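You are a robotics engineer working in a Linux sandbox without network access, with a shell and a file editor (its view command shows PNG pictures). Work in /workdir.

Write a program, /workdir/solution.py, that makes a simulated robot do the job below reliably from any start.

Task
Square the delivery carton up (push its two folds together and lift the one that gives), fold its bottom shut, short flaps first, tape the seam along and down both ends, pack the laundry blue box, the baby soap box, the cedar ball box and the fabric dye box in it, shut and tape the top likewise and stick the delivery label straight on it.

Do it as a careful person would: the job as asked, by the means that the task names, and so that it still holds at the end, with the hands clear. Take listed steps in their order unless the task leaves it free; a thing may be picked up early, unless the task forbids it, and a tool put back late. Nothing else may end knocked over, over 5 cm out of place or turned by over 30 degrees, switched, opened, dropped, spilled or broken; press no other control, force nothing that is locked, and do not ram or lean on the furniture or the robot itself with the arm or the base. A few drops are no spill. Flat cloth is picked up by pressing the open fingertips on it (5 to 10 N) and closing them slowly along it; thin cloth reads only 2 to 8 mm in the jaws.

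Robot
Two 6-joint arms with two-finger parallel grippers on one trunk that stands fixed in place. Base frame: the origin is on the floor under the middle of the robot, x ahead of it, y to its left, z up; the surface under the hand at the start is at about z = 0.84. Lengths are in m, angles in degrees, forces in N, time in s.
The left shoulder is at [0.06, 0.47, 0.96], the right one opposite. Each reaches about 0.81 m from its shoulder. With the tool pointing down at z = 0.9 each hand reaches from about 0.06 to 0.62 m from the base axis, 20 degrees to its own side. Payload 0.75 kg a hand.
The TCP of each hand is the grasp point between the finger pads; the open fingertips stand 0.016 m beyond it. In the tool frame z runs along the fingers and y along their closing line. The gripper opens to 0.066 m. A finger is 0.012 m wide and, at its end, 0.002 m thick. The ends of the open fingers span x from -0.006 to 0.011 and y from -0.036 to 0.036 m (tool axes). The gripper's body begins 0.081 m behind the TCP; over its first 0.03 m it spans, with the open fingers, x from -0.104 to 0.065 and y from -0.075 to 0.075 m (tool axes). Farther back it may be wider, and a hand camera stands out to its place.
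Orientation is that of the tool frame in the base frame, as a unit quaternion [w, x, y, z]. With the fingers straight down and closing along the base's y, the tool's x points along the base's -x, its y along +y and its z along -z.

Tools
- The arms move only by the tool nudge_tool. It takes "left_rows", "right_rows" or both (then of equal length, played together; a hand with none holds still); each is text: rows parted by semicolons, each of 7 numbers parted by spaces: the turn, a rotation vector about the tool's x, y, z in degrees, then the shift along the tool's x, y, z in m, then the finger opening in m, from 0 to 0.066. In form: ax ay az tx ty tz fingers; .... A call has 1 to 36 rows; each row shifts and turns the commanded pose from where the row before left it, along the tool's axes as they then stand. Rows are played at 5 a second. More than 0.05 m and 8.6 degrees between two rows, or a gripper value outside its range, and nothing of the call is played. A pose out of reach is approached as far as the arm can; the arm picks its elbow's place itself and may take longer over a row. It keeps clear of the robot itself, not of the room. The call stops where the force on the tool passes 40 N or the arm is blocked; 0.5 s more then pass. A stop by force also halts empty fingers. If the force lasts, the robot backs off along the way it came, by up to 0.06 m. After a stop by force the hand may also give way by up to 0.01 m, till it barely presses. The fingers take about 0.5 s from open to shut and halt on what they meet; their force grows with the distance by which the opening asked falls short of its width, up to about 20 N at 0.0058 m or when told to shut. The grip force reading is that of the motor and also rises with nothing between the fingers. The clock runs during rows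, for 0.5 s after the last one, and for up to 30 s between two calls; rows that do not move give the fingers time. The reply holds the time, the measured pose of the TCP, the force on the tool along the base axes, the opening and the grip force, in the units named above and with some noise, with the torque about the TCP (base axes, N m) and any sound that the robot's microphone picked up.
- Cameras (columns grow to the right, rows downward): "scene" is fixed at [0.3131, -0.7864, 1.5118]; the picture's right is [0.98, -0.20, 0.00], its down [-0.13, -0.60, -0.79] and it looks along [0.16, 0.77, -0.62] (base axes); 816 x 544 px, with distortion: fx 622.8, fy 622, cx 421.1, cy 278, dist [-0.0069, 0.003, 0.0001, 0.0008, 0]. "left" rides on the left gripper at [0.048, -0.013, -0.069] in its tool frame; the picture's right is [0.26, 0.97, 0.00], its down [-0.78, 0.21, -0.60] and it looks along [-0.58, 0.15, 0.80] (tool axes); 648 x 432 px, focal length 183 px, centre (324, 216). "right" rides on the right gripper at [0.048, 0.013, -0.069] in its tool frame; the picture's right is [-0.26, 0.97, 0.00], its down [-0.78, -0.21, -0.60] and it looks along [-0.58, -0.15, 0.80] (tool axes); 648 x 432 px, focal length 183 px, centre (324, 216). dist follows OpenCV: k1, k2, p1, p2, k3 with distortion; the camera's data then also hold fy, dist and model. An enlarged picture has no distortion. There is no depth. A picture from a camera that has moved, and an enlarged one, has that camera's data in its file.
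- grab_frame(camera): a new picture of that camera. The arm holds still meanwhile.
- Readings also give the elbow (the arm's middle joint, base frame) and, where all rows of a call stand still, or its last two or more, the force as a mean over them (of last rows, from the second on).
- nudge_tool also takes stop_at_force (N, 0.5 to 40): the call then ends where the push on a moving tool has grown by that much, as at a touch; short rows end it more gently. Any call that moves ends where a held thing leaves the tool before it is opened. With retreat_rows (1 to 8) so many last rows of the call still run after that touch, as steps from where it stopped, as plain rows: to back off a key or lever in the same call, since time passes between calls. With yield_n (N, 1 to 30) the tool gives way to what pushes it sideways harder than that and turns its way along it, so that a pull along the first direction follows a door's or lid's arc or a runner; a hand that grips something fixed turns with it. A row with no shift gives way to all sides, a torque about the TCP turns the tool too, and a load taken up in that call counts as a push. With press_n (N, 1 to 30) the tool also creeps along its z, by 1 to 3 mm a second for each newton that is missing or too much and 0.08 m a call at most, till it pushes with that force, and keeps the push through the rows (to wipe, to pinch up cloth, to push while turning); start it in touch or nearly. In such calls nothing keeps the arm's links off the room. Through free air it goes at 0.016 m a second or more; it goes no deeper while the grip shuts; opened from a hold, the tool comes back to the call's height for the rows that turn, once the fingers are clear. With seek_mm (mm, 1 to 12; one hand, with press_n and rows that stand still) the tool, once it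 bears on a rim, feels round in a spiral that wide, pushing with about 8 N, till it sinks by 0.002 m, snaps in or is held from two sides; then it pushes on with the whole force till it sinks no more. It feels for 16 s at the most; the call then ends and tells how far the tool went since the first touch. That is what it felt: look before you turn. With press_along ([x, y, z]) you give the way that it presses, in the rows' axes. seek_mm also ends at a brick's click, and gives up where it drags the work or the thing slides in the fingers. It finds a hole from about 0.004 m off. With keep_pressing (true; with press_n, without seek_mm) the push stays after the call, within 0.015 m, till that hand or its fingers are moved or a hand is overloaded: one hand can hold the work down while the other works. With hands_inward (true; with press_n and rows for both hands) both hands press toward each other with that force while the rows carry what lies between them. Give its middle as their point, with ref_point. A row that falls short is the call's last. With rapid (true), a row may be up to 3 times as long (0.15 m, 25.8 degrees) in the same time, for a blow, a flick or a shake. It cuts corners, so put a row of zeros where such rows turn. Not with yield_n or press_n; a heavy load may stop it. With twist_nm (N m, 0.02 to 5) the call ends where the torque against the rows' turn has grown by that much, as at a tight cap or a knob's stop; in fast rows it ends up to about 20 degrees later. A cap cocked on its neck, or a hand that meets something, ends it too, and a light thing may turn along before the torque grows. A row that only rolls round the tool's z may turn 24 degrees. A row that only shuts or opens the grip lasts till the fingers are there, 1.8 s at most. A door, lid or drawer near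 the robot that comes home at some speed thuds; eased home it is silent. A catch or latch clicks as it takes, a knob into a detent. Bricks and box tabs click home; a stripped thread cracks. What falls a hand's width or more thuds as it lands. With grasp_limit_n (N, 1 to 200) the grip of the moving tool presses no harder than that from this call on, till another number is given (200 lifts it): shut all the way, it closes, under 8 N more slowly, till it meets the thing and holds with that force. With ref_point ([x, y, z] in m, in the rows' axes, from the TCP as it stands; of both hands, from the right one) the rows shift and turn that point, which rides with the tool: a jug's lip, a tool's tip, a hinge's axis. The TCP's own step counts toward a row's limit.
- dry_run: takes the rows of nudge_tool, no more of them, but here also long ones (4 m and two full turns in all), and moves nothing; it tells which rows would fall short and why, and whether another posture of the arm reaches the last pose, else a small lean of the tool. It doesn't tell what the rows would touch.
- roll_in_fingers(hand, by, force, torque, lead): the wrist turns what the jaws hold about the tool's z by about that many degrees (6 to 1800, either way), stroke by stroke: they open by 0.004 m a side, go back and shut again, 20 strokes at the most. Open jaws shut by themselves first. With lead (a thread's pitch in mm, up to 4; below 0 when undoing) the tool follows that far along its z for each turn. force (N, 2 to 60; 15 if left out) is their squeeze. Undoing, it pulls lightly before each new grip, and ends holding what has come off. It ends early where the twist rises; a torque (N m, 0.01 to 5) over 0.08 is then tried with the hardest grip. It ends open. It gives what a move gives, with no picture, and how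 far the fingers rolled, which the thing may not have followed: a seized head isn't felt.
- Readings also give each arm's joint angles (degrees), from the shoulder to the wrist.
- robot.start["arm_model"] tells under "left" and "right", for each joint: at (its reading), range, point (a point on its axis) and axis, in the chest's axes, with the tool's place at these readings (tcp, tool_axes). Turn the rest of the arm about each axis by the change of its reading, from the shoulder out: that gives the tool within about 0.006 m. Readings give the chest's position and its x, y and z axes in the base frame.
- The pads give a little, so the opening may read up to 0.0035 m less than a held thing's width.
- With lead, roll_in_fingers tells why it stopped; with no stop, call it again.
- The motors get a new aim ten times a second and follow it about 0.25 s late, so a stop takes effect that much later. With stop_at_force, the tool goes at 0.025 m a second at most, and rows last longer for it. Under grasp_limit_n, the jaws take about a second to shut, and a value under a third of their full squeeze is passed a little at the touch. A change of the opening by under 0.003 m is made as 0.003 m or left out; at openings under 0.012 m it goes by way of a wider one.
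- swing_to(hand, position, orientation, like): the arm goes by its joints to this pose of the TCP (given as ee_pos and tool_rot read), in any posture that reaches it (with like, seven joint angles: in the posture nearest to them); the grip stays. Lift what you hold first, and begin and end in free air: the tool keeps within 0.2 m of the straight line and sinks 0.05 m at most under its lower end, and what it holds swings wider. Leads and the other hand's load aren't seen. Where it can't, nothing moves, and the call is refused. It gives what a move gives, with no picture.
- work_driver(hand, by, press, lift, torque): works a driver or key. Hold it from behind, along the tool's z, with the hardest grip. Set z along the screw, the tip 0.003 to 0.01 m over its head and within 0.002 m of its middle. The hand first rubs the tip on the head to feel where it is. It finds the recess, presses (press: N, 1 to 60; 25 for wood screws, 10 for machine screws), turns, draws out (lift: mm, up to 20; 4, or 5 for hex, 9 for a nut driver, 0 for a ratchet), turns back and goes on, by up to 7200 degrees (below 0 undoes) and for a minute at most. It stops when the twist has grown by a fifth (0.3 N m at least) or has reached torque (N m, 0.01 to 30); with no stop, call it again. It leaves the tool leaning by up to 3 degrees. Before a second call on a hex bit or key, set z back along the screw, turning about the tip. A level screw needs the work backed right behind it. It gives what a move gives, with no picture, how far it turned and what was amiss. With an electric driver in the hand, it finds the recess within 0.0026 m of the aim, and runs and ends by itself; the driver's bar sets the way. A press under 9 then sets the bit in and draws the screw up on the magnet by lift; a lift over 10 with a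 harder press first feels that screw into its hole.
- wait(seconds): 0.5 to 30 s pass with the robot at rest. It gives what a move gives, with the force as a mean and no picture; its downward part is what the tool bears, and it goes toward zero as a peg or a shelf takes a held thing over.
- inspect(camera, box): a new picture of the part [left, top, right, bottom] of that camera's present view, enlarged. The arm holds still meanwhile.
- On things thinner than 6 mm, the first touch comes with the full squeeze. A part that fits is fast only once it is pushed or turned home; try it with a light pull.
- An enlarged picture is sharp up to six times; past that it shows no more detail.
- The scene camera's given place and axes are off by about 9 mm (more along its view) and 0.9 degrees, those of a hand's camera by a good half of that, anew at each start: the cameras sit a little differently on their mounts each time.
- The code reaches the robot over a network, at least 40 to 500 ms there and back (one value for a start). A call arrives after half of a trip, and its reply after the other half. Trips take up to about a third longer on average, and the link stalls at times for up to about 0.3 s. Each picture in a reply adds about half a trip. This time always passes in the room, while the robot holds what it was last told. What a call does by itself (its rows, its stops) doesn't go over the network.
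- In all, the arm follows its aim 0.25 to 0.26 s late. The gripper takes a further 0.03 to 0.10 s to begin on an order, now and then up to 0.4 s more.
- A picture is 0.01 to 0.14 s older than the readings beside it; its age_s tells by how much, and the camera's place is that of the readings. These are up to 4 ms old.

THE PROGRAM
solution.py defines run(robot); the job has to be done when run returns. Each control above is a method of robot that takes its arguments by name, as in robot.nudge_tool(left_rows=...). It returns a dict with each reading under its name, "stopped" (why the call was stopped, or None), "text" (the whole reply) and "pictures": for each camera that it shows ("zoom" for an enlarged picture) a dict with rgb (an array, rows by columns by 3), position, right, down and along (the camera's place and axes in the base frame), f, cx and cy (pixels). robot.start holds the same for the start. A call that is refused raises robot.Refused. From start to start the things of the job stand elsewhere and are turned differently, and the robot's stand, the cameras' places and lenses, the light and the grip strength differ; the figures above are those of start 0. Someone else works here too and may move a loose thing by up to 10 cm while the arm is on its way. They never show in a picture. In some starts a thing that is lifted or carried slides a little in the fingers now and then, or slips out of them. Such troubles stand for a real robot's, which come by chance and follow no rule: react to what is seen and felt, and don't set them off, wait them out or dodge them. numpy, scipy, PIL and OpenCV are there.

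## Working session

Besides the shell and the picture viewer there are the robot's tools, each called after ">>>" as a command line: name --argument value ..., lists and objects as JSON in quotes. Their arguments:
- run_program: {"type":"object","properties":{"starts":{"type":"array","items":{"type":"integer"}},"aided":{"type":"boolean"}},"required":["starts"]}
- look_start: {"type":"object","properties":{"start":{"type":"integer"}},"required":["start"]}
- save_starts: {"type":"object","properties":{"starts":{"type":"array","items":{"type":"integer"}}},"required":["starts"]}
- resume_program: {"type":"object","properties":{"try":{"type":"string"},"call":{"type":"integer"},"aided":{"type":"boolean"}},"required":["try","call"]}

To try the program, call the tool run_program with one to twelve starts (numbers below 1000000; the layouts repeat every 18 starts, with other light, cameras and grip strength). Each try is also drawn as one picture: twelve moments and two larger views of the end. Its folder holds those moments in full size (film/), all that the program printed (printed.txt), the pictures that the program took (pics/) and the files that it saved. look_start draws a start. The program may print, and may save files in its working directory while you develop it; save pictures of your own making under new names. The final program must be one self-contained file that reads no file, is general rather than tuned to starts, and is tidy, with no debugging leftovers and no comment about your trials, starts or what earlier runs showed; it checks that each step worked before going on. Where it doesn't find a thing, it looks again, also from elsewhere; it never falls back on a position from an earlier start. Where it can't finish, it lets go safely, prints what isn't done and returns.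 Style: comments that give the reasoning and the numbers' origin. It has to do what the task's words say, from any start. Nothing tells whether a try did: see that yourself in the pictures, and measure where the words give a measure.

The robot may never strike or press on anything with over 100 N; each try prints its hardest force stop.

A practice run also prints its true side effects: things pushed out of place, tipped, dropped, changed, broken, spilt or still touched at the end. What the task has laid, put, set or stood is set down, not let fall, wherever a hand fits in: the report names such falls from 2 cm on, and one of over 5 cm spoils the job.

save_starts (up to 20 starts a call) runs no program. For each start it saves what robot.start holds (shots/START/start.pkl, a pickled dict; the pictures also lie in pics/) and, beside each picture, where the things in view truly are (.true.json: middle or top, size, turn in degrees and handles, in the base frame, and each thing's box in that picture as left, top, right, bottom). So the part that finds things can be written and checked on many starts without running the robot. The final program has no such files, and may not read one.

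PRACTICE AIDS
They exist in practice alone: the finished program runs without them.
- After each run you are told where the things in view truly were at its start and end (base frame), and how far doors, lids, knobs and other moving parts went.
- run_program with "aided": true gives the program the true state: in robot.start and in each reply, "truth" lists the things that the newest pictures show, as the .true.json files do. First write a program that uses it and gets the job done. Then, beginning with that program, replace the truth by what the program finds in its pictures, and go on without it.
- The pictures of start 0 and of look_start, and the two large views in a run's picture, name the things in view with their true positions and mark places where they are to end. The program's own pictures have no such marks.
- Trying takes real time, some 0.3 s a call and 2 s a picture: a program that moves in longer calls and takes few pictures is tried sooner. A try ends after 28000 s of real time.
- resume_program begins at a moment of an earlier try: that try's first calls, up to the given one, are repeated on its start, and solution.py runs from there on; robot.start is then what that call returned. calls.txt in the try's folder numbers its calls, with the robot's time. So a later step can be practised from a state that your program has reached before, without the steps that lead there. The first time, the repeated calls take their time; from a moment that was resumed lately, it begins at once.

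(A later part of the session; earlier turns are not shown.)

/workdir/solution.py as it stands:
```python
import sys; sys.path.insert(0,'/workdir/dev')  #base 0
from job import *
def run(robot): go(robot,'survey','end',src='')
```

```bash
cd /workdir; cat src/z_job.py; cat dev/job.py; cat dev/drv.py
```

```text
from q_label import *
# ---------------------------------------------------------------- the job


class Job(Looking, Squaring, Closing, Taping, Turning, Packing, Labelling):
    def __init__(self, robot):
        self.robot, self.rig = robot, Rig(robot)
        self.left, self.right = self.rig.arms
        self.held = {'left': (), 'right': ()}
        self.carton = self.gun_home = None
        self.strips = 0  # how often the present seam has been taped
        self.gun = Thing('tape gun', ['red', 'tape'], (0.306, 0.125, 0.058), GUN_BLOCKS, GUN_SHAPE)
        self.boxes = [Thing(name, [colour], size) for name, colour, size in GOODS]
        self.label, self.feeder = Thing('label', ['white'], LABEL), Thing('label feeder', ['dark'], FEEDER)
        self.boards = [Thing(name, ['grey'], (0.34, wide, BOARD), span((-0.17, 0.17), (-wide / 2, wide / 2), (-BOARD, 0))[None],
                             block((0, 0, 0), (0.34, wide, 0.0004))[None])
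                       for name, wide in (('tape gun board', 0.16), ('goods board', 0.22))]
        # Till the table has been surveyed, the hands keep 0.1 m above it, and clear of its far side.
        self.room = np.array([PLATFORM, span((0.2, 1.1), (-0.9, 0.9), (0.7, TABLE + 0.1)), span((0.68, 1.1), (-0.9, 0.9), (0.7, 1.3))])

    def work_place(self, upright):
        """Where both hands reach the standing carton best, between the two boards (from a search over the moves)."""
        right, left = self.boards[0].blocks()[..., 1].max(), self.boards[1].blocks()[..., 1].min()
        if upright:
            x = self.table_edge + 0.065
            return Pose((x, min(max(-0.12 - 0.5 * (x - 0.335), right + 0.2), left - 0.145), TABLE + LID), rot_z(134))
        x = max(0.375, self.table_edge + 0.06)
        return Pose((x, min(max(-0.155, right + 0.155), left - 0.15), TABLE + HINGE[0] + FLAP), rot_z(121 if x < 0.42 else 118))

    def steps(self):
        """Per step: what it is, how it is done, how to tell that it is done, and whether the carton stands upright
        for it (None as long as it is too limp to be slid back to its place)."""
        def bent(least, *walls):
            return lambda: self.carton.flaps[TOP, list(walls)].min() > least

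        def packing(box, end, side):
            return f'pack the {box.name}', lambda: self.pack(box, end, side), lambda: not box.pose, True

        return [
            ('square the carton up', self.square_up, lambda: not self.carton.lies, None),
            ('fold the short bottom flaps', self.fold_short_flaps, bent(55, LEFT, RIGHT), None),
            ('crease the short bottom flaps', self.crease_short_flaps, bent(CREASED, LEFT, RIGHT), None),
            ('fold the long bottom flaps', self.fold_long_flaps, bent(45, FAR, NEAR), False),
            ('tape the bottom', lambda: self.tape(self.boards[0].pose.p[1] - 0.16), self.is_taped, False),
            ('turn the carton over', lambda: self.turn_over(self.work_place(True)), lambda: self.carton.flaps[BOTTOM].min() > 45, False),
            ('spread the long top flaps', self.spread_long_flaps, lambda: self.carton.flaps[TOP, [FAR, NEAR]].max() < -28, True),
            *map(packing, self.boxes, (1, -1, 1, -1), (-1, -1, 1, 1)),
            ('fold the short top flaps', self.fold_short_flaps, bent(55, LEFT, RIGHT), True),
            ('fold the long top flaps', self.fold_long_flaps_over_goods, bent(42, FAR, NEAR), True),
            ('tape the top', lambda: self.tape(self.gun_home.p[1]), self.is_taped, True),
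            ('put the tape gun back', self.put_gun_back, self.is_gun_back, None),
            ('stick the label on', self.put_label, self.is_labelled, True),
        ]

    def square_up(self):
        if self.carton.shear < 60:
            self.open_tube()
        else:
            self.stand_tube(self.work_place(False))

    def achieve(self, goal, act, reached, upright):
        for _ in range(6):
            if upright is not None and not any(arm.load for arm in self.rig.arms):
                place = self.work_place(upright)
                off = place.inv() * self.carton.pose
                if norm(off.p[:2]) > 0.015 or abs(heading(off.R[:, 0])) > 5:
                    self.attempt('slide the carton back', lambda: self.shift_carton(place))
            self.attempt(goal, act)
            if reached():
                return
            print(f'! {goal}: not yet')
        raise Trouble(f'six tries to {goal} failed')

    def attempt(self, goal, act):
        """Do something once, get clear if it goes wrong, and see what has become of the carton."""
        before = self.carton.copy()
        try:
            act()
        except (Trouble, self.robot.Refused) as trouble:
            print(f'! {goal}: {trouble}')
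            self.troubled()
            self.recover()
        self.see_carton(before, *[lying(place_of(before), 2)] * bool(before.lies))

    def recover(self):
        """Draw the hands back, look for what has slipped out of them, and lay the gun down for a fresh grip."""
        for _ in range(3):
            try:
                fallen = [thing for thing in (self.gun, *self.boxes) if thing.holder and thing.holder.has_lost_load()]
                for thing in fallen:
                    self.let_go(thing)
                for arm in (self.right, self.left):
                    self.draw_back(arm)
                for thing in fallen:
                    self.find_gun() if thing is self.gun else self.account_for(thing)
                if self.gun.holder:
                    self.show_gun()
                    self.lay_gun(self.gun.pose.p[1])
                return
            except (Trouble, self.robot.Refused) as trouble:
                print(f'! get clear: {trouble}')
                self.troubled()
        raise Trouble('the hands cannot get clear')

    def draw_back(self, arm):
        if not len(self.held[arm.name]):
            arm.load = None
            self.rig.move({arm: (arm.pose, max(arm.grip, 0.03))})
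        up = 0.13 if self.gun.holder is arm else 0.06  # far enough for the tape to tear off
        for back in (0.05, 0.02, 0):
            way = [arm.pose.ahead(-back / 2) + 0.01 * Z, arm.pose.ahead(-back) + up * Z]
            if arm.courses([arm.pose] + way, 1.0):
                return self.rig.move({arm: way}, speed=0.08)

    def clear_away(self):
        """Put down what the hands still hold, and fold both arms up."""
        for box in self.boxes:
            if box.holder is self.left:
                self.set_down(box, box.pose, OPEN)
            elif box.holder:
                self.stow(box, 0, 1)
        if self.gun_home and not self.is_gun_back():
            self.put_gun_back()
        for arm in self.rig.arms:
            self.rest(arm)

    def troubled(self):
        pass


def run(robot):
    job = Job(robot)
    steps = job.steps()
    try:
        job.survey()
        while steps:
            job.achieve(*steps[0])
            del steps[0]
    except (Trouble, robot.Refused) as trouble:
        print(f'Stopped, because {trouble}. Not done: {", ".join(step[0] for step in steps)}.')
    try:
        job.clear_away()
    except (Trouble, robot.Refused) as trouble:
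        print(f'Not all is cleared away, because {trouble}.')
"""dev: the real Job, with every look compared with the truth and logged"""
from rec import *
import builtins
_print=builtins.print
def _p(*a,**k):
    with open('log.txt','a') as f: _print(re.sub(r' +',' ',' '.join(map(str,a))).replace('[ ','['),file=f)
mm=lambda v,n=0:(np.asarray(v)*1000).round(n).astype(float if n else int)
def fake(T): return type('r',(),{'reply':{'truth':list(T.values())}})()
STEPS='survey square short crease long tape turn spread pack1 pack2 pack3 pack4 short2 top tape2 home label end'.split()
class Dev(Job):
    real=True; table_slant=-.65; cheat=False; verbose=False
    def __init__(s,robot):
        Job.__init__(s,robot); s.T={}
    def refusals(s,robot): return open('log.txt').read().count('refused') if os.path.exists('log.txt') else 0
    def T_(s,views=()):
        T={}
        for v in views: T.update(v.truth)
        T.update(truth(s.rig)); return T
    def shot(s,c):
        v=Job.shot(s,c); s.T.update(v.truth); return v
    def troubled(s):
        import traceback; print('  at call',s.robot._n,' < '.join(f'{f.name}:{f.lineno}' for f in traceback.extract_tb(sys.exc_info()[2])[::-1]))
        dump(s,'trouble_%03d.pkl'%s.robot._n,s.rig); s.troubles=getattr(s,'troubles',0)+1
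        if s.troubles>s.patience: raise SystemError('enough')
    patience=6
    def find_flat_carton(s):
        V=Job.find_flat_carton(s)
        if s.T:
            t=tmodel(fake(s.T)); G=place_of(s.carton)*place_of(t).inv(); p=place_of(t).p; R=rot_z(heading(G.R[:,0]))
            s.rig.gauge=G=Pose(G(p)*(1,1,0)+p*Z-R@p,R)
            for v in V: v.truth={k:h._gauged(t,G) for k,t in v.truth.items()}
            print('gauge',mm(G(p)-p),round(heading(R[:,0]),1),[a.error.round(1).tolist() for a in s.rig.arms])
        s.log('cal',V); return V
    def log(s,tag,views,*more):
        os.makedirs('looks',exist_ok=True); dump((s,views,*more),'looks/%03d_%s.pkl'%(s.robot._n,tag.replace(' ','_')),s.rig)
    def true_pose(s,thing,views=()):
        T=s.T_(views); t=T.get({'tape gun':'red tape gun'}.get(thing.name,thing.name))
        if not t: return None,None
        if thing is s.gun and thing.holder:
            P=s.right.pose.inv(); c=P(t['centre']); u=unit(c-P(t['handles'][0])-.0165*Y); w=unit(np.cross(u,Y)); return s.right.pose*Pose(c,np.column_stack([u,np.cross(w,u),w])),t
        yaw=t['yaw']+(90 if thing.name[-4:] in('abel','eder','oard') else 0)
        return Pose(vec(*t['centre'])+Z*BOARD/2*thing.name.endswith('board'),rot_z(yaw)),t
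    def seen(s,thing,views,pose,agreement):
        P,t=s.true_pose(thing,views); o=[pose.p]
        if P and thing is s.gun and thing.holder:
            I=s.right.pose.inv(); piv=lambda p:'%.1f'%math.degrees(math.asin((I*p).R[2,0])); s.true_in_hand=I*P
            o=['roller err',mm(I(pose(ROLLER))-I(P(ROLLER))),'piv',piv(pose),'true',piv(P),mm((I*P).p)]
        elif P: o=['err',mm(pose.p-P.p,1),'yaw %.1f'%wrap(heading(pose.R[:,0])-heading(P.R[:,0]),180)]+(['tilt',t['tilt']] if t['tilt'] else [])
        print(f'[{s.robot._n}] see',thing.name.split()[-1 if thing.name[-1]!='x' else 0],'held'*bool(thing.holder),'%.2f'%agreement,*o)
        s.log(thing.name+'_held'*bool(thing.holder),views,thing,pose,P)
    def see_held(s,thing,*cams):
        s.true_in_hand=None; ok=Job.see_held(s,thing,*cams)
        if s.cheat and thing is s.gun and s.true_in_hand: thing.in_hand=s.true_in_hand
        return ok
    def true_carton(s,views=()):
        T=s.T_(views)
        if not T: return None
        t=s.rig.tc=tmodel(fake(T),getattr(s.rig,'tc',None)); return t if t is None or t.lies else canon(t,s.carton.seam)
    def seen_carton(s,views,c,agreement):
        t=s.true_carton(views); d=lambda a:str(np.round(a).astype(int)).replace('  ',' ')
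        print(f'[{s.robot._n}] see carton %.2f'%agreement,mm(c.pose.p),'s %.0f sh %.0f'%(c.seam,c.shear),d(c.flaps[1]),*(['err',mm(c.pose.p-t.pose.p,1),'%.1f %.1f'%(wrap(c.seam-t.seam),c.shear-t.shear),d(c.flaps[1]-t.flaps[1])] if t else []))
        s.log('carton',views,s.carton,c,t)
    def note(s,tag):
        t=s.true_carton() if s.verbose else None
        if t: print('  ',tag,f'n={s.robot._n}','dC',mm(t.pose.p-s.carton.pose.p),'ds %.0f sh %.0f'%(wrap(t.seam-s.carton.seam),t.shear),t.flaps[1].round().astype(int),*['%s%s op%.0f'%(a.name[0],mm(a.pose.p-a.goal.p),a.opening*1000) for a in s.rig.arms],*heard(s.rig))
    def look(s,tag):
        if not s.verbose or not s.T: return
        c=s.true_carton(); R=s.right; P,_=s.true_pose(s.gun); P=P or R.pose*s.gun.in_hand; Ci=s.carton.pose.inv()
        print('  ',*mm((tag[0],tag[1]-LID)),'dC',mm((Ci*c.pose).p),'ro',mm(c.pose.inv()(P(ROLLER))-LID*Z),'miss',mm(Ci.R@tag[3]),'st',mm(Ci.R@s.steer),'piv%.0f'%math.degrees(math.asin((R.pose.inv()*P).R[2,0])),*[x[7:] for x in heard(s.rig)])
    def tl(s,tag):
        t=truth(s.rig).get('label'); Ci=s.carton.pose.inv()
        if s.verbose: print('  ',tag,t and (mm(Ci(t['centre'])-LID*Z),'yaw %.0f'%wrap(t['yaw']-90-s.carton.seam,180),t['tilt']),'tips',*[mm(Ci(a.pose.ahead(TIP).p)-LID*Z) for a in s.rig.arms],*heard(s.rig))
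def go(robot,first='survey',last='end',src=None,**kw):
    """src: run folder whose state before step `first` is taken up"""
    import traceback; builtins.print=_p
    if src: j=undump(f'/workdir/runs/{src}/before_{first}.pkl',robot); j.rig.take(robot.start)
    else: j=Dev(robot)
    vars(j).update(kw); t=time.time(); j.rig.job=j
    for name in STEPS[STEPS.index(first):STEPS.index(last)+1]:
        dump(j,f'before_{name}.pkl',j.rig); print(f'== {name} call {robot._n} t={time.time()-t:.0f} made {robot._n-1-j.refusals(robot)}')
        try: j.survey() if name=='survey' else j.clear_away() if name=='end' else j.achieve(*j.steps()[STEPS.index(name)-1])
        except Trouble as e: print('TROUBLE',e,'call',robot._n); j.troubled(); _print('TROUBLE',name,e); return j
    if name!='end': dump(j,f'before_{STEPS[STEPS.index(name)+1]}.pkl',j.rig)
    print('== finished call',robot._n,'made',robot._n-1-j.refusals(robot)); return j
def at_call(j,run,n):
    """put the arms of an undumped job where they were at that call"""
    for l in open(f'/workdir/runs/{run}/texts.txt'):
        if l.startswith(f'#{n} '):
            for a in j.rig.arms:
                g=eval(re.search(a.name+r'_joint angles: (\[.*?\])',l)[1]); a.read=vec(*g[:2],*g[3:])*a.signs; a.q=a.q_goal=a.read+a.error; a.pose=a.goal=a.forward(a.q); a.grip=a.opening=float(re.search(a.name+r'_opening: ([\d.]+)',l)[1])
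"""python3 dev/drv.py STEP [LAST] [RUN] [k=v...]: writes solution.py that resumes before STEP of the newest run that has it; prints the resume arguments"""
import sys,glob,os,re
A=[a for a in sys.argv[1:] if '=' not in a]; kw=''.join(', '+a for a in sys.argv[1:] if '=' in a)
step=A[0]; last=next((a for a in A[1:] if not a[0].isdigit()),'end'); run=next((a for a in A[1:] if a[0].isdigit()),'')
src=''
if step!='survey':
    d=os.path.dirname(sorted(glob.glob(f'/workdir/runs/{run}*/before_{step}.pkl'))[-1]); src=os.path.basename(d)
    txt=open(d+('/log.txt' if os.path.exists(d+'/log.txt') else '/printed.txt')).read(); m=re.search(rf'== {step} call (\d+)',txt) or re.search(r'== finished call (\d+)',txt); ref=txt[:m.start()].count('refused')
    base=re.search(r'#base (\d+)',open(d+'/solution.py').read()); n=int(m[1])-1-ref+(int(base[1]) if base else 0)
    print(f'resume try={src} call={n}')
else: n=0
open('/workdir/solution.py','w').write(f"import sys; sys.path.insert(0,'/workdir/dev')  #base {n}\nfrom job import *\ndef run(robot): go(robot,{step!r},{last!r},src={src!r}{kw})\n")
```

>>> run_program --starts '[0,2,4,14,5,17]' --aided true

```text
start 0: the program crashed; ended at 591 s after 447 calls; force stops 0; side effects: none; picture: runs/109_start0/film.png
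truly, at the start (base frame, m): laundry blue box middle [0.439, 0.193, 0.869], turned -89.0 degrees; delivery carton inside top [0.4, -0.115, 0.918], turned -90.0 degrees; baby soap box middle [0.442, 0.083, 0.868], turned -89.0 degrees; cedar ball box middle [0.354, 0.191, 0.87], turned -89.0 degrees; fabric dye box middle [0.357, 0.081, 0.867], turned -89.0 degrees; delivery label middle [0.566, 0.141, 0.926], turned -89.0 degrees; delivery carton left bottom flap middle [0.36, -0.08, 0.848], turned to 0.0 degrees (shut 90.0, open 0.0); goods board middle [0.486, 0.139, 0.845], turned -89.0 degrees; delivery carton front bottom flap middle [0.356, -0.115, 0.842], turned to 0.0 degrees (shut 90.0, open 0.0); delivery carton left wall middle [0.445, -0.08, 0.848], turned to 2.0 degrees (shut 90.0, open 0.0); delivery carton back bottom flap middle [0.356, -0.265, 0.851], turned to 0.0 degrees (shut 90.0, open 0.0); label feeder middle [0.592, 0.142, 0.888], turned -89.0 degrees; delivery carton right bottom flap middle [0.36, -0.3, 0.844], turned to -0.0 degrees (shut 90.0, open 0.0); delivery carton back wall middle [0.445, -0.265, 0.851], turned to 178.0 degrees (shut 90.0, open 0.0); delivery carton left top flap middle [0.53, -0.08, 0.848], turned to 0.0 degrees (shut 90.0, open 0.0); delivery carton front top flap middle [0.534, -0.115, 0.842], turned to 0.0 degrees (shut 90.0, open 0.0)
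truly, at the end (base frame, m): delivery carton middle [0.439, -0.117, 0.966], turned 123.0 degrees; laundry blue box middle [0.439, 0.193, 0.869], turned -89.0 degrees; delivery carton inside top [0.375, -0.159, 1.011], turned 123.0 degrees; baby soap box middle [0.442, 0.083, 0.868], turned -89.0 degrees; cedar ball box middle [0.354, 0.191, 0.87], turned -89.0 degrees; delivery label middle [0.566, 0.141, 0.926], turned -89.0 degrees; delivery carton right bottom flap middle [0.332, -0.096, 1.014], turned to 88.2 degrees (shut 90.0, open 0.0); delivery carton back bottom flap middle [0.334, -0.181, 1.04], turned to 52.9 degrees (shut 90.0, open 0.0); delivery carton right wall middle [0.312, -0.064, 0.966], turned to 88.5 degrees (shut 90.0, open 0.0); delivery carton back wall middle [0.308, -0.198, 0.966], turned to 91.5 degrees (shut 90.0, open 0.0); delivery carton front bottom flap middle [0.413, -0.133, 1.04], turned to 53.0 degrees (shut 90.0, open 0.0); delivery carton left bottom flap middle [0.415, -0.219, 1.014], turned to 88.2 degrees (shut 90.0, open 0.0); delivery carton right top flap middle [0.312, -0.064, 0.882], turned to -0.0 degrees (shut 90.0, open 0.0); delivery carton left wall middle [0.435, -0.251, 0.966], turned to 88.5 degrees (shut 90.0, open 0.0); delivery carton back top flap middle [0.309, -0.197, 0.878], turned to 1.6 degrees (shut 90.0, open 0.0); delivery carton front top flap middle [0.439, -0.117, 0.878], turned to 0.1 degrees (shut 90.0, open 0.0)
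truly, parts that move: delivery carton left bottom flap turns from 90 (shut) to 0 (open) degrees: 0 at the start, -0.1 to 144.6 on the way, 88.2 at the end; delivery carton front bottom flap turns from 90 (shut) to 0 (open) degrees: 0 at the start, -0.1 to 90.3 on the way, 53 at the end; delivery carton left wall turns from 90 (shut) to 0 (open) degrees: 2 at the start, 2 to 132.2 on the way, 88.5 at the end; delivery carton back bottom flap turns from 90 (shut) to 0 (open) degrees: 0 at the start, 0 to 90.3 on the way, 52.9 at the end; delivery carton right bottom flap turns from 90 (shut) to 0 (open) degrees: -0 at the start, -0 to 146.4 on the way, 88.2 at the end; delivery carton back wall turns from 90 (shut) to 0 (open) degrees: 178 at the start, 47.8 to 178 on the way, 91.5 at the end; delivery carton left top flap turns from 90 (shut) to 0 (open) degrees: 0 at the start, 0 to 0 on the way, 0 at the end; delivery carton front top flap turns from 90 (shut) to 0 (open) degrees: 0 at the start, -2.6 to 1.3 on the way, 0.1 at the end

start 2: the program ran to its end; ended at 958 s after 529 calls; force stops 0; side effects: pc soap is still touched; pc carton is still touched; pc carton front top is still touched; picture: runs/109_start2/film.png
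truly, at the start (base frame, m): laundry blue box middle [0.489, 0.25, 0.869], turned -90.0 degrees; delivery carton inside top [0.45, -0.065, 0.918], turned -90.0 degrees; baby soap box middle [0.489, 0.14, 0.868], turned -90.0 degrees; cedar ball box middle [0.404, 0.25, 0.87], turned -90.0 degrees; fabric dye box middle [0.404, 0.14, 0.867], turned -90.0 degrees; delivery label middle [0.614, 0.195, 0.926], turned -90.0 degrees; delivery carton front bottom flap middle [0.406, -0.065, 0.842], turned to 0.0 degrees (shut 90.0, open 0.0); delivery carton left bottom flap middle [0.41, -0.03, 0.848], turned to 0.0 degrees (shut 90.0, open 0.0); delivery carton back bottom flap middle [0.406, -0.215, 0.851], turned to 0.0 degrees (shut 90.0, open 0.0); delivery carton right bottom flap middle [0.41, -0.25, 0.844], turned to -0.0 degrees (shut 90.0, open 0.0); delivery carton left wall middle [0.495, -0.03, 0.848], turned to 2.0 degrees (shut 90.0, open 0.0); goods board middle [0.534, 0.195, 0.845], turned -90.0 degrees; delivery carton back wall middle [0.495, -0.215, 0.851], turned to 178.0 degrees (shut 90.0, open 0.0); delivery carton right wall middle [0.495, -0.25, 0.844], turned to 2.0 degrees (shut 90.0, open 0.0); delivery carton left top flap middle [0.58, -0.03, 0.848], turned to 0.0 degrees (shut 90.0, open 0.0); label feeder middle [0.64, 0.194, 0.888], turned -90.0 degrees
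truly, at the end (base frame, m): delivery carton middle [0.212, -0.143, 0.8], turned 90.0 degrees; laundry blue box middle [0.248, -0.094, 0.798], turned -90.0 degrees; delivery carton inside top [0.297, -0.143, 0.826], turned 90.0 degrees; baby soap box middle [0.31, -0.005, 1.146], turned -79.0 degrees; cedar ball box middle [0.404, 0.251, 0.87], turned -90.0 degrees; fabric dye box middle [0.404, 0.141, 0.867], turned -90.0 degrees; delivery label middle [0.614, 0.195, 0.926], turned -90.0 degrees; delivery carton back top flap middle [0.273, -0.139, 0.985], turned to -38.5 degrees (shut 90.0, open 0.0); delivery carton left top flap middle [0.202, -0.252, 0.914], turned to 1.1 degrees (shut 90.0, open 0.0); delivery carton back wall middle [0.316, -0.139, 0.913], turned to 91.6 degrees (shut 90.0, open 0.0); delivery carton right top flap middle [0.201, -0.028, 0.914], turned to -1.4 degrees (shut 90.0, open 0.0); delivery carton left wall middle [0.264, -0.253, 0.857], turned to 88.4 degrees (shut 90.0, open 0.0); delivery carton front top flap middle [0.137, -0.143, 0.84], turned to -34.1 degrees (shut 90.0, open 0.0); delivery carton back bottom flap middle [0.328, -0.139, 0.851], turned to 89.9 degrees (shut 90.0, open 0.0); delivery carton left bottom flap middle [0.298, -0.215, 0.824], turned to 89.7 degrees (shut 90.0, open 0.0); delivery carton right wall middle [0.264, -0.029, 0.857], turned to 88.4 degrees (shut 90.0, open 0.0)
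truly, parts that move: delivery carton front bottom flap turns from 90 (shut) to 0 (open) degrees: 0 at the start, -2.1 to 90.3 on the way, 89.9 at the end; delivery carton left bottom flap turns from 90 (shut) to 0 (open) degrees: 0 at the start, 0 to 149.5 on the way, 89.7 at the end; delivery carton back bottom flap turns from 90 (shut) to 0 (open) degrees: 0 at the start, -0.6 to 90.3 on the way, 89.9 at the end; delivery carton right bottom flap turns from 90 (shut) to 0 (open) degrees: -0 at the start, -0 to 146.8 on the way, 89.7 at the end; delivery carton left wall turns from 90 (shut) to 0 (open) degrees: 2 at the start, 2 to 134.5 on the way, 88.4 at the end; delivery carton back wall turns from 90 (shut) to 0 (open) degrees: 178 at the start, 45.5 to 178 on the way, 91.6 at the end; delivery carton right wall turns from 90 (shut) to 0 (open) degrees: 2 at the start, 2 to 134.5 on the way, 88.4 at the end; delivery carton left top flap turns from 90 (shut) to 0 (open) degrees: 0 at the start, 0 to 2.4 on the way, 1.1 at the end
TROUBLE pack2 the carton was not found as it should be

start 4: the program crashed; ended at 610 s after 409 calls; force stops 0; side effects: pc blue is still touched; picture: runs/109_start4/film.png
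truly, at the start (base frame, m): laundry blue box middle [0.535, 0.15, 0.869], turned -90.0 degrees; delivery carton inside top [0.5, -0.165, 0.918], turned -90.0 degrees; baby soap box middle [0.535, 0.04, 0.868], turned -90.0 degrees; cedar ball box middle [0.45, 0.15, 0.87], turned -90.0 degrees; fabric dye box middle [0.45, 0.04, 0.867], turned -90.0 degrees; delivery label middle [0.66, 0.095, 0.926], turned -90.0 degrees; delivery carton front bottom flap middle [0.456, -0.165, 0.842], turned to 0.0 degrees (shut 90.0, open 0.0); delivery carton left bottom flap middle [0.46, -0.13, 0.848], turned to 0.0 degrees (shut 90.0, open 0.0); delivery carton back bottom flap middle [0.456, -0.315, 0.851], turned to 0.0 degrees (shut 90.0, open 0.0); delivery carton left wall middle [0.545, -0.13, 0.848], turned to 2.0 degrees (shut 90.0, open 0.0); delivery carton back wall middle [0.545, -0.315, 0.851], turned to 178.0 degrees (shut 90.0, open 0.0); delivery carton left top flap middle [0.63, -0.13, 0.848], turned to 0.0 degrees (shut 90.0, open 0.0); delivery carton front top flap middle [0.634, -0.165, 0.842], turned to 0.0 degrees (shut 90.0, open 0.0); delivery carton back top flap middle [0.634, -0.315, 0.851], turned to 0.0 degrees (shut 90.0, open 0.0)
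truly, at the end (base frame, m): delivery carton middle [0.386, -0.221, 0.892], turned 134.0 degrees; laundry blue box middle [0.536, 0.216, 1.14], turned -89.0 degrees; delivery carton inside top [0.441, -0.168, 0.848], turned 134.0 degrees; baby soap box middle [0.535, 0.04, 0.868], turned -90.0 degrees; cedar ball box middle [0.45, 0.15, 0.87], turned -90.0 degrees; fabric dye box middle [0.45, 0.04, 0.867], turned -90.0 degrees; delivery label middle [0.66, 0.095, 0.926], turned -90.0 degrees; delivery carton front top flap middle [0.37, -0.237, 0.974], turned to -36.0 degrees (shut 90.0, open 0.0); delivery carton right top flap middle [0.362, -0.086, 0.977], turned to 1.4 degrees (shut 90.0, open 0.0); delivery carton left top flap middle [0.516, -0.246, 0.977], turned to 1.4 degrees (shut 90.0, open 0.0); delivery carton right wall middle [0.362, -0.085, 0.892], turned to 87.4 degrees (shut 90.0, open 0.0); delivery carton back top flap middle [0.508, -0.095, 0.974], turned to -35.5 degrees (shut 90.0, open 0.0); delivery carton front bottom flap middle [0.413, -0.195, 0.842], turned to 90.2 degrees (shut 90.0, open 0.0); delivery carton left wall middle [0.516, -0.247, 0.892], turned to 87.4 degrees (shut 90.0, open 0.0); delivery carton right bottom flap middle [0.389, -0.112, 0.847], turned to 92.6 degrees (shut 90.0, open 0.0); label feeder middle [0.686, 0.095, 0.888], turned -90.0 degrees
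truly, parts that move: delivery carton front bottom flap turns from 90 (shut) to 0 (open) degrees: 0 at the start, -0.1 to 90.4 on the way, 90.2 at the end; delivery carton left bottom flap turns from 90 (shut) to 0 (open) degrees: 0 at the start, 0 to 150.8 on the way, 90 at the end; delivery carton back bottom flap turns from 90 (shut) to 0 (open) degrees: 0 at the start, 0 to 90.5 on the way, 90.1 at the end; delivery carton left wall turns from 90 (shut) to 0 (open) degrees: 2 at the start, 2 to 132.8 on the way, 87.4 at the end; delivery carton back wall turns from 90 (shut) to 0 (open) degrees: 178 at the start, 47.2 to 178 on the way, 92.6 at the end; delivery carton left top flap turns from 90 (shut) to 0 (open) degrees: 0 at the start, 0 to 1.4 on the way, 1.4 at the end; delivery carton front top flap turns from 90 (shut) to 0 (open) degrees: 0 at the start, -63.7 to 1.2 on the way, -36 at the end; delivery carton back top flap turns from 90 (shut) to 0 (open) degrees: 0 at the start, -63.4 to 4.4 on the way, -35.5 at the end

start 14: the program ran to its end; ended at 435 s after 288 calls; force stops 0; side effects: pc carton back is still touched; picture: runs/109_start14/film.png
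truly, at the start (base frame, m): laundry blue box middle [0.485, 0.143, 0.869], turned -91.0 degrees; delivery carton inside top [0.45, -0.165, 0.918], turned -90.0 degrees; baby soap box middle [0.483, 0.033, 0.868], turned -91.0 degrees; cedar ball box middle [0.4, 0.145, 0.87], turned -91.0 degrees; fabric dye box middle [0.398, 0.035, 0.867], turned -91.0 degrees; delivery label middle [0.609, 0.086, 0.926], turned -91.0 degrees; delivery carton left bottom flap middle [0.41, -0.13, 0.848], turned to 0.0 degrees (shut 90.0, open 0.0); delivery carton front bottom flap middle [0.406, -0.165, 0.842], turned to 0.0 degrees (shut 90.0, open 0.0); delivery carton left wall middle [0.495, -0.13, 0.848], turned to 2.0 degrees (shut 90.0, open 0.0); delivery carton back bottom flap middle [0.406, -0.315, 0.851], turned to 0.0 degrees (shut 90.0, open 0.0); delivery carton right bottom flap middle [0.41, -0.35, 0.844], turned to -0.0 degrees (shut 90.0, open 0.0); delivery carton back wall middle [0.495, -0.315, 0.851], turned to 178.0 degrees (shut 90.0, open 0.0); delivery carton left top flap middle [0.58, -0.13, 0.848], turned to 0.0 degrees (shut 90.0, open 0.0); delivery carton front top flap middle [0.584, -0.165, 0.842], turned to 0.0 degrees (shut 90.0, open 0.0); delivery carton right wall middle [0.495, -0.35, 0.844], turned to 2.0 degrees (shut 90.0, open 0.0); delivery carton back top flap middle [0.584, -0.315, 0.851], turned to 0.0 degrees (shut 90.0, open 0.0)
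truly, at the end (base frame, m): delivery carton middle [0.262, -0.143, 0.962], turned 90.0 degrees; laundry blue box middle [0.485, 0.143, 0.869], turned -91.0 degrees; delivery carton inside top [0.179, -0.143, 0.931], turned 90.0 degrees; baby soap box middle [0.483, 0.033, 0.868], turned -91.0 degrees; cedar ball box middle [0.4, 0.145, 0.87], turned -91.0 degrees; fabric dye box middle [0.398, 0.035, 0.867], turned -91.0 degrees; delivery label middle [0.609, 0.087, 0.926], turned -91.0 degrees; delivery carton front bottom flap middle [0.198, -0.143, 0.965], turned to 89.3 degrees (shut 90.0, open 0.0); delivery carton left bottom flap middle [0.178, -0.213, 0.934], turned to 89.8 degrees (shut 90.0, open 0.0); delivery carton left wall middle [0.213, -0.252, 0.903], turned to 87.4 degrees (shut 90.0, open 0.0); delivery carton back bottom flap middle [0.149, -0.136, 0.905], turned to 89.0 degrees (shut 90.0, open 0.0); delivery carton right wall middle [0.213, -0.028, 0.902], turned to 87.4 degrees (shut 90.0, open 0.0); delivery carton right bottom flap middle [0.176, -0.066, 0.931], turned to 90.3 degrees (shut 90.0, open 0.0); delivery carton front top flap middle [0.33, -0.143, 0.905], turned to 1.3 degrees (shut 90.0, open 0.0); delivery carton right top flap middle [0.278, -0.032, 0.849], turned to 6.6 degrees (shut 90.0, open 0.0); delivery carton left top flap middle [0.278, -0.251, 0.849], turned to 0.8 degrees (shut 90.0, open 0.0)
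truly, parts that move: delivery carton left bottom flap turns from 90 (shut) to 0 (open) degrees: 0 at the start, -0.4 to 168.1 on the way, 89.8 at the end; delivery carton front bottom flap turns from 90 (shut) to 0 (open) degrees: 0 at the start, -0.1 to 90.4 on the way, 89.3 at the end; delivery carton left wall turns from 90 (shut) to 0 (open) degrees: 2 at the start, 2 to 132.7 on the way, 87.4 at the end; delivery carton back bottom flap turns from 90 (shut) to 0 (open) degrees: 0 at the start, 0 to 90.3 on the way, 89 at the end; delivery carton right bottom flap turns from 90 (shut) to 0 (open) degrees: -0 at the start, -0 to 150.1 on the way, 90.3 at the end; delivery carton back wall turns from 90 (shut) to 0 (open) degrees: 178 at the start, 47.3 to 178 on the way, 92.6 at the end; delivery carton left top flap turns from 90 (shut) to 0 (open) degrees: 0 at the start, 0 to 1.2 on the way, 0.8 at the end; delivery carton front top flap turns from 90 (shut) to 0 (open) degrees: 0 at the start, -2.1 to 1.7 on the way, 1.3 at the end
TROUBLE tape the carton was not found as it should be

start 5: the program ran to its end; ended at 1052 s after 687 calls; force stops 0; side effects: none; picture: runs/109_start5/film.png
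truly, at the start (base frame, m): laundry blue box middle [0.435, 0.25, 0.869], turned -90.0 degrees; delivery carton inside top [0.4, -0.065, 0.918], turned -90.0 degrees; baby soap box middle [0.435, 0.14, 0.868], turned -90.0 degrees; cedar ball box middle [0.35, 0.25, 0.87], turned -90.0 degrees; fabric dye box middle [0.35, 0.14, 0.867], turned -90.0 degrees; delivery label middle [0.56, 0.195, 0.926], turned -90.0 degrees; delivery carton left bottom flap middle [0.36, -0.03, 0.848], turned to 0.0 degrees (shut 90.0, open 0.0); delivery carton front bottom flap middle [0.356, -0.065, 0.842], turned to 0.0 degrees (shut 90.0, open 0.0); delivery carton left wall middle [0.445, -0.03, 0.848], turned to 2.0 degrees (shut 90.0, open 0.0); delivery carton back bottom flap middle [0.356, -0.215, 0.851], turned to 0.0 degrees (shut 90.0, open 0.0); delivery carton right bottom flap middle [0.36, -0.25, 0.844], turned to -0.0 degrees (shut 90.0, open 0.0); delivery carton back wall middle [0.445, -0.215, 0.851], turned to 178.0 degrees (shut 90.0, open 0.0); delivery carton left top flap middle [0.53, -0.03, 0.848], turned to 0.0 degrees (shut 90.0, open 0.0); delivery carton right wall middle [0.445, -0.25, 0.844], turned to 2.0 degrees (shut 90.0, open 0.0); delivery carton front top flap middle [0.534, -0.065, 0.842], turned to 0.0 degrees (shut 90.0, open 0.0); goods board middle [0.48, 0.195, 0.845], turned -90.0 degrees
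truly, at the end (base frame, m): delivery carton middle [0.281, -0.172, 0.892], turned 134.0 degrees; delivery label middle [0.314, -0.146, 0.945], turned -136.0 degrees; red tape gun middle [0.475, -0.428, 0.88], turned -1.0 degrees; tape gun board middle [0.478, -0.432, 0.845], turned -93.0 degrees; delivery carton left wall middle [0.412, -0.198, 0.892], turned to 88.0 degrees (shut 90.0, open 0.0); delivery carton left top flap middle [0.385, -0.171, 0.939], turned to 89.8 degrees (shut 90.0, open 0.0); delivery carton front top flap middle [0.309, -0.145, 0.943], turned to 90.2 degrees (shut 90.0, open 0.0); goods board middle [0.48, 0.195, 0.845], turned -90.0 degrees
truly, parts that move: delivery carton left bottom flap turns from 90 (shut) to 0 (open) degrees: 0 at the start, 0 to 146 on the way, 89.7 at the end; delivery carton front bottom flap turns from 90 (shut) to 0 (open) degrees: 0 at the start, -0.1 to 90.3 on the way, 90 at the end; delivery carton left wall turns from 90 (shut) to 0 (open) degrees: 2 at the start, 2 to 132.6 on the way, 88 at the end; delivery carton back bottom flap turns from 90 (shut) to 0 (open) degrees: 0 at the start, 0 to 90.3 on the way, 90 at the end; delivery carton right bottom flap turns from 90 (shut) to 0 (open) degrees: -0 at the start, -0 to 146 on the way, 89.7 at the end; delivery carton back wall turns from 90 (shut) to 0 (open) degrees: 178 at the start, 47.4 to 178 on the way, 92 at the end; delivery carton left top flap turns from 90 (shut) to 0 (open) degrees: 0 at the start, 0 to 112 on the way, 89.8 at the end; delivery carton right wall turns from 90 (shut) to 0 (open) degrees: 2 at the start, 2 to 88.5 on the way, 88 at the end

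start 17: the program ran to its end; ended at 1206 s after 714 calls; force stops 0; side effects: none; picture: runs/109_start17/film.png
truly, at the start (base frame, m): delivery carton middle [0.445, -0.115, 0.842], turned -90.0 degrees; laundry blue box middle [0.435, 0.2, 0.869], turned -90.0 degrees; delivery carton inside top [0.4, -0.115, 0.918], turned -90.0 degrees; baby soap box middle [0.435, 0.09, 0.868], turned -90.0 degrees; cedar ball box middle [0.35, 0.2, 0.87], turned -90.0 degrees; fabric dye box middle [0.35, 0.09, 0.867], turned -90.0 degrees; delivery label middle [0.56, 0.145, 0.926], turned -90.0 degrees; delivery carton front bottom flap middle [0.356, -0.115, 0.842], turned to 0.0 degrees (shut 90.0, open 0.0); delivery carton back bottom flap middle [0.356, -0.265, 0.851], turned to 0.0 degrees (shut 90.0, open 0.0); delivery carton left bottom flap middle [0.36, -0.08, 0.848], turned to 0.0 degrees (shut 90.0, open 0.0); delivery carton back wall middle [0.445, -0.265, 0.851], turned to 178.0 degrees (shut 90.0, open 0.0); delivery carton left wall middle [0.445, -0.08, 0.848], turned to 2.0 degrees (shut 90.0, open 0.0); goods board middle [0.48, 0.145, 0.845], turned -90.0 degrees; delivery carton front top flap middle [0.534, -0.115, 0.842], turned to 0.0 degrees (shut 90.0, open 0.0); delivery carton back top flap middle [0.534, -0.265, 0.851], turned to 0.0 degrees (shut 90.0, open 0.0); delivery carton left top flap middle [0.53, -0.08, 0.848], turned to 0.0 degrees (shut 90.0, open 0.0)
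truly, at the end (base frame, m): delivery carton middle [0.28, -0.172, 0.892], turned 134.0 degrees; delivery label middle [0.315, -0.149, 0.945], turned -136.0 degrees; red tape gun middle [0.473, -0.488, 0.88], turned -2.0 degrees; tape gun board middle [0.476, -0.492, 0.845], turned -92.0 degrees; delivery carton front top flap middle [0.307, -0.146, 0.943], turned to 90.1 degrees (shut 90.0, open 0.0)
truly, parts that move: delivery carton front bottom flap turns from 90 (shut) to 0 (open) degrees: 0 at the start, -0.1 to 90.3 on the way, 90 at the end; delivery carton back bottom flap turns from 90 (shut) to 0 (open) degrees: 0 at the start, 0 to 90.4 on the way, 90 at the end; delivery carton left bottom flap turns from 90 (shut) to 0 (open) degrees: 0 at the start, -0.6 to 146.2 on the way, 89.7 at the end; delivery carton back wall turns from 90 (shut) to 0 (open) degrees: 178 at the start, 47.2 to 178 on the way, 92 at the end; delivery carton left wall turns from 90 (shut) to 0 (open) degrees: 2 at the start, 2 to 132.8 on the way, 88 at the end; delivery carton front top flap turns from 90 (shut) to 0 (open) degrees: 0 at the start, -60.4 to 90.3 on the way, 90.1 at the end; delivery carton back top flap turns from 90 (shut) to 0 (open) degrees: 0 at the start, -70.9 to 90.6 on the way, 90.1 at the end; delivery carton left top flap turns from 90 (shut) to 0 (open) degrees: 0 at the start, 0 to 112.2 on the way, 89.8 at the end
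```

```bash
cd /workdir; cat dev/sum.py; for s in 0 2 4 14 5 17; do echo "=== $s"; python3 dev/sum.py 109_start$s | cut -c1-220 | head -40; tail -3 runs/109_start$s/printed.txt | cut -c1-200; done
```

```text
"""python3 dev/sum.py RUN...: the odd lines of the logs"""
import sys,glob,re
import numpy as np
for a in sys.argv[1:]:
  for d in sorted(glob.glob(f'/workdir/runs/{a}*')):
    L=open(d+'/log.txt').read().split('\n'); step=''; o=[]; steps=[]
    for l in L:
        if l.startswith('=='): step=l.split()[1]; steps.append(step); continue
        nums=lambda s:[abs(float(x)) for x in re.findall(r'-?\d+\.?\d*',s)]
        odd=l.startswith('TROUBLE') or l.startswith('!') or l.startswith(' at call') or l.startswith('label skew')
        if ' see ' in l:
            ag=float(re.search(r' (\d\.\d\d)',l)[1]); m=re.search(r'err \[(.*?)\]',l)
            odd=ag<.5 or m and max(nums(m[1]))>(9 if 'gun held' in l else 12 if 'board' in l or 'feeder' in l else 3.5)
            if 'carton' in l and m: odd=odd or max(nums(l[m.end():])[:2])>2.5 or max(nums(l[m.end():])[2:])>6
        if odd: o.append(f'  {step}: {l[:140]}')
    print(d.split('/')[-1],'->',steps[-1]); print('\n'.join(o))
=== 0
109_start0 -> tape
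  square: ! square the carton up: not yet
  tape: [198] see carton 0.71 [378 -165 966] s 124 sh 88 [53 91 52 90] err [1.9 -4.7 -0. ] 0.2 -3.4 [0 2 -1 2]
  tape: ! tape the bottom: the carton has been moved
  tape:  at call 198 carton_stays:230 < hold_lid:130 < tape:210 < <lambda>:44 < attempt:78
  tape: ! tape the bottom: not yet
  tape: [237] see carton 0.73 [378 -165 966] s 124 sh 88 [53 91 52 91] err [1.7 -4.3 -0.1] 0.2 -3.2 [0 3 -1 3]
  tape: ! tape the bottom: the carton has been moved
  tape:  at call 237 carton_stays:230 < hold_lid:130 < tape:210 < <lambda>:44 < attempt:78
  tape: ! tape the bottom: not yet
  tape: [285] see carton 0.71 [379 -165 966] s 124 sh 88 [53 92 52 91] err [2.1 -4.3 -0.2] 0.2 -3.4 [0 4 0 3]
  tape: ! tape the bottom: the carton has been moved
  tape:  at call 285 carton_stays:230 < hold_lid:130 < tape:210 < <lambda>:44 < attempt:78
  tape: ! tape the bottom: not yet
  tape: [322] see carton 0.73 [378 -165 966] s 124 sh 88 [53 93 52 92] err [1.9 -4.7 -0.3] 0.2 -3.6 [0 5 -1 4]
  tape: ! tape the bottom: the carton has been moved
  tape:  at call 322 carton_stays:230 < hold_lid:130 < tape:210 < <lambda>:44 < attempt:78
  tape: [330] see gun held 0.68 roller err [-4 0 14] piv 3.4 true 1.1 [-69 18 -53]
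  tape: ! tape the bottom: not yet
  tape: [346] see gun 0.63 err [4.9 1.2 -0.2] yaw 0.5
  tape: [377] see carton 0.73 [378 -164 966] s 123 sh 88 [53 94 53 92] err [1.9 -4. -0.3] 0.1 -3.3 [0 6 0 4]
  tape: ! tape the bottom: the carton has been moved
  tape:  at call 377 carton_stays:230 < hold_lid:130 < tape:210 < <lambda>:44 < attempt:78
  tape: ! tape the bottom: not yet
  tape: [399] see gun 0.63 err [4.2 1.7 -0.1] yaw 0.8
  tape: [430] see carton 0.73 [378 -164 966] s 124 sh 88 [53 95 53 93] err [1.5 -4. -0.4] 0.2 -3.1 [0 6 0 5]
  tape: ! tape the bottom: the carton has been moved
  tape:  at call 430 carton_stays:230 < hold_lid:130 < tape:210 < <lambda>:44 < attempt:78
  tape: [448] see carton 0.78 [377 -160 966] s 124 sh 92 [54 95 52 94] err [0.6 0.5 -0.5] 0.3 0.1 [1 7 -1 6]
  tape: ! tape the bottom: not yet
  tape: TROUBLE six tries to tape the bottom failed call 448
  tape:  at call 448 achieve:72 < go:81
=== 2
109_start2 -> pack2
  survey: [58] see gun 0.84 err [4.1 1.6 -0.1] yaw 1.1
  survey: [58] see feeder 0.43 err [9.9 0.8 0.4] yaw 0.3
  square: ! square the carton up: not yet
  square: ! square the carton up: not yet
  tape: [194] see gun 0.91 err [4.2 1. -0.1] yaw 1.1
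  tape: [196] see gun 0.78 err [7.2 0.4 -0.3] yaw 0.8
  tape: [232] see gun held 0.36 roller err [1 -3 -4] piv -1.4 true -0.9 [-69 19 -54]
  pack2: [398] see baby 0.61 err [0.7 -2.2 5.7] yaw 0.9
  pack2: [419] see baby held 0.48 err [-1.4 -1.8 0.3] yaw -3.5 tilt 13
  pack2: [428] see baby held 0.43 err [-1.5 -2.6 0.4] yaw -3.4 tilt 13
  pack2: [435] see baby held 0.44 err [-2. -2.3 0.7] yaw -3.9 tilt 13
  pack2: ! pack the baby soap box: the baby soap box is not between the jaws
  pack2:  at call 442 grip_box:84 < hand_over:132 < pack:165 < <lambda>:37 < attempt:78
  pack2: ! pack the baby soap box: not yet
  pack2: [463] see baby held 0.23 err [-4.1 -0.2 -4.9] yaw -24.6 tilt 30
  pack2: [472] see baby held 0.22 err [-5.7 -12.8 21. ] yaw -18.4 tilt 30
  pack2: [481] see baby held 0.26 err [-5.3 0.5 -5.2] yaw -22.9 tilt 31
  pack2: ! pack the baby soap box: the baby soap box is not between the jaws
  pack2:  at call 487 grip_box:84 < hand_over:132 < pack:165 < <lambda>:37 < attempt:78
  pack2: ! pack the baby soap box: not yet
  pack2: [500] see baby held 0.23 err [-4.8 -8.9 9. ] yaw -19.6 tilt 54
  pack2: [507] see baby held 0.23 err [-5.4 -9.9 9.9] yaw -20.4 tilt 55
  pack2: [514] see baby held 0.21 err [-4.8 -9.5 8.9] yaw -20.8 tilt 55
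  pack2: ! pack the baby soap box: the baby soap box is not between the jaws
  pack2:  at call 520 grip_box:84 < hand_over:132 < pack:165 < <lambda>:37 < attempt:78
  pack2: [526] see carton 0.08 [348 -131 892] s 104 sh 89 [-37 2 -36 -3] err [84.1 11.3 35.1] 14.8 0.1 [2 1 -1 -1]
  pack2: [528] see carton 0.08 [349 -128 892] s 106 sh 89 [-38 2 -29 -7] err [84.3 14.2 35.2] 16.1 0.1 [1 1 5 -5]
  pack2: [530] see carton 0.08 [348 -127 892] s 107 sh 89 [-34 -8 -36 -7] err [83.9 15.4 35.2] 17.5 0.1 [4 -9 -1 -6]
  pack2: TROUBLE the carton was not found as it should be call 530
  pack2:  at call 530 see_carton:223 < attempt:83 < achieve:68 < go:81
TROUBLE pack2 the carton was not found as it should be
=== 4
109_start4 -> pack1
  survey: [57] see feeder 0.44 err [-1.2 -0.9 0.3] yaw 0.2
  square: ! square the carton up: not yet
  crease: ! crease the short bottom flaps: not yet
  tape: [241] see gun held 0.49 roller err [-4 -2 -5] piv -0.8 true 0.2 [-71 18 -53]
  tape: [277] see gun held 0.44 roller err [-3 1 -1] piv -0.4 true -0.3 [-72 16 -54]
  turn: ! turn the carton over: the right hand cannot reach [0.55 -0.291 0.969]
  turn:  at call 344 rows:252 < play:312 < move:289 < turn_over:79 < <lambda>:45 < attempt:78
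  pack1: ! pack the laundry blue box: the hands cannot meet to pass the laundry blue box
  pack1:  at call 383 handing_place:115 < hand_over:121 < pack:165 < <lambda>:37 < attempt:78
  pack1: ! pack the laundry blue box: not yet
  pack1: ! pack the laundry blue box: the hands cannot meet to pass the laundry blue box
  pack1:  at call 389 handing_place:115 < hand_over:121 < pack:165 < <lambda>:37 < attempt:78
  pack1: ! pack the laundry blue box: not yet
  pack1: ! pack the laundry blue box: the hands cannot meet to pass the laundry blue box
  pack1:  at call 395 handing_place:115 < hand_over:121 < pack:165 < <lambda>:37 < attempt:78
  pack1: ! pack the laundry blue box: not yet
  pack1: ! pack the laundry blue box: the hands cannot meet to pass the laundry blue box
  pack1:  at call 400 handing_place:115 < hand_over:121 < pack:165 < <lambda>:37 < attempt:78
  pack1: ! pack the laundry blue box: not yet
  pack1: ! pack the laundry blue box: the hands cannot meet to pass the laundry blue box
  pack1:  at call 405 handing_place:115 < hand_over:121 < pack:165 < <lambda>:37 < attempt:78
  pack1: ! pack the laundry blue box: not yet
  pack1: ! pack the laundry blue box: the hands cannot meet to pass the laundry blue box
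  pack1:  at call 410 handing_place:115 < hand_over:121 < pack:165 < <lambda>:37 < attempt:78
=== 14
109_start14 -> tape
  survey: [56] see gun 0.83 err [3.9 -0.2 -0. ] yaw 1.3
  square: ! square the carton up: not yet
  tape: [165] see gun 0.83 err [4.2 -0.5 -0.1] yaw 1.1
  tape: [178] see gun 0.57 err [3.7 0.4 0. ] yaw 1.0
  tape: [200] see gun held 0.36 roller err [-9 -5 -7] piv -3.6 true -0.5 [-71 19 -54]
  tape: [281] see carton 0.14 [267 -136 966] s 96 sh 94 [88 90 90 90] err [57.7 0.7 63.4] 6.4 1.6 [-2 0 1 0]
  tape: [285] see carton 0.13 [265 -145 966] s 96 sh 86 [90 90 90 90] err [55.7 -8.3 63.5] 6.2 -7.1 [1 0 1 0]
  tape: [289] see carton 0.14 [276 -137 966] s 89 sh 88 [54 90 49 90] err [66.2 0.2 63.5] -0.3 -4.7 [-36 0 -40 -1]
  tape: TROUBLE the carton was not found as it should be call 289
  tape:  at call 289 see_carton:223 < attempt:83 < achieve:68 < go:81
TROUBLE tape the carton was not found as it should be
=== 5
109_start5 -> finished
  square: ! square the carton up: not yet
  tape: [167] see gun 0.75 err [3.9 2.4 -0.1] yaw 1.1
  tape: [192] see gun held 0.70 roller err [-2 -2 15] piv 3.3 true 0.3 [-72 17 -53]
  tape: ! Even after three strips, the tape does not show everywhere.
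  tape2: ! Even after three strips, the tape does not show everywhere.
  label: label skew 0.7185263912523396
=== 17
109_start17 -> finished
  square: ! square the carton up: not yet
  tape: [243] see gun held 0.31 roller err [-1 1 1] piv 0.6 true 0.2 [-71 15 -51]
  pack4: [465] see fabric 0.67 err [-3.4 0.3 4. ] yaw -1.6
  label: label skew 0.27218063658480673
```

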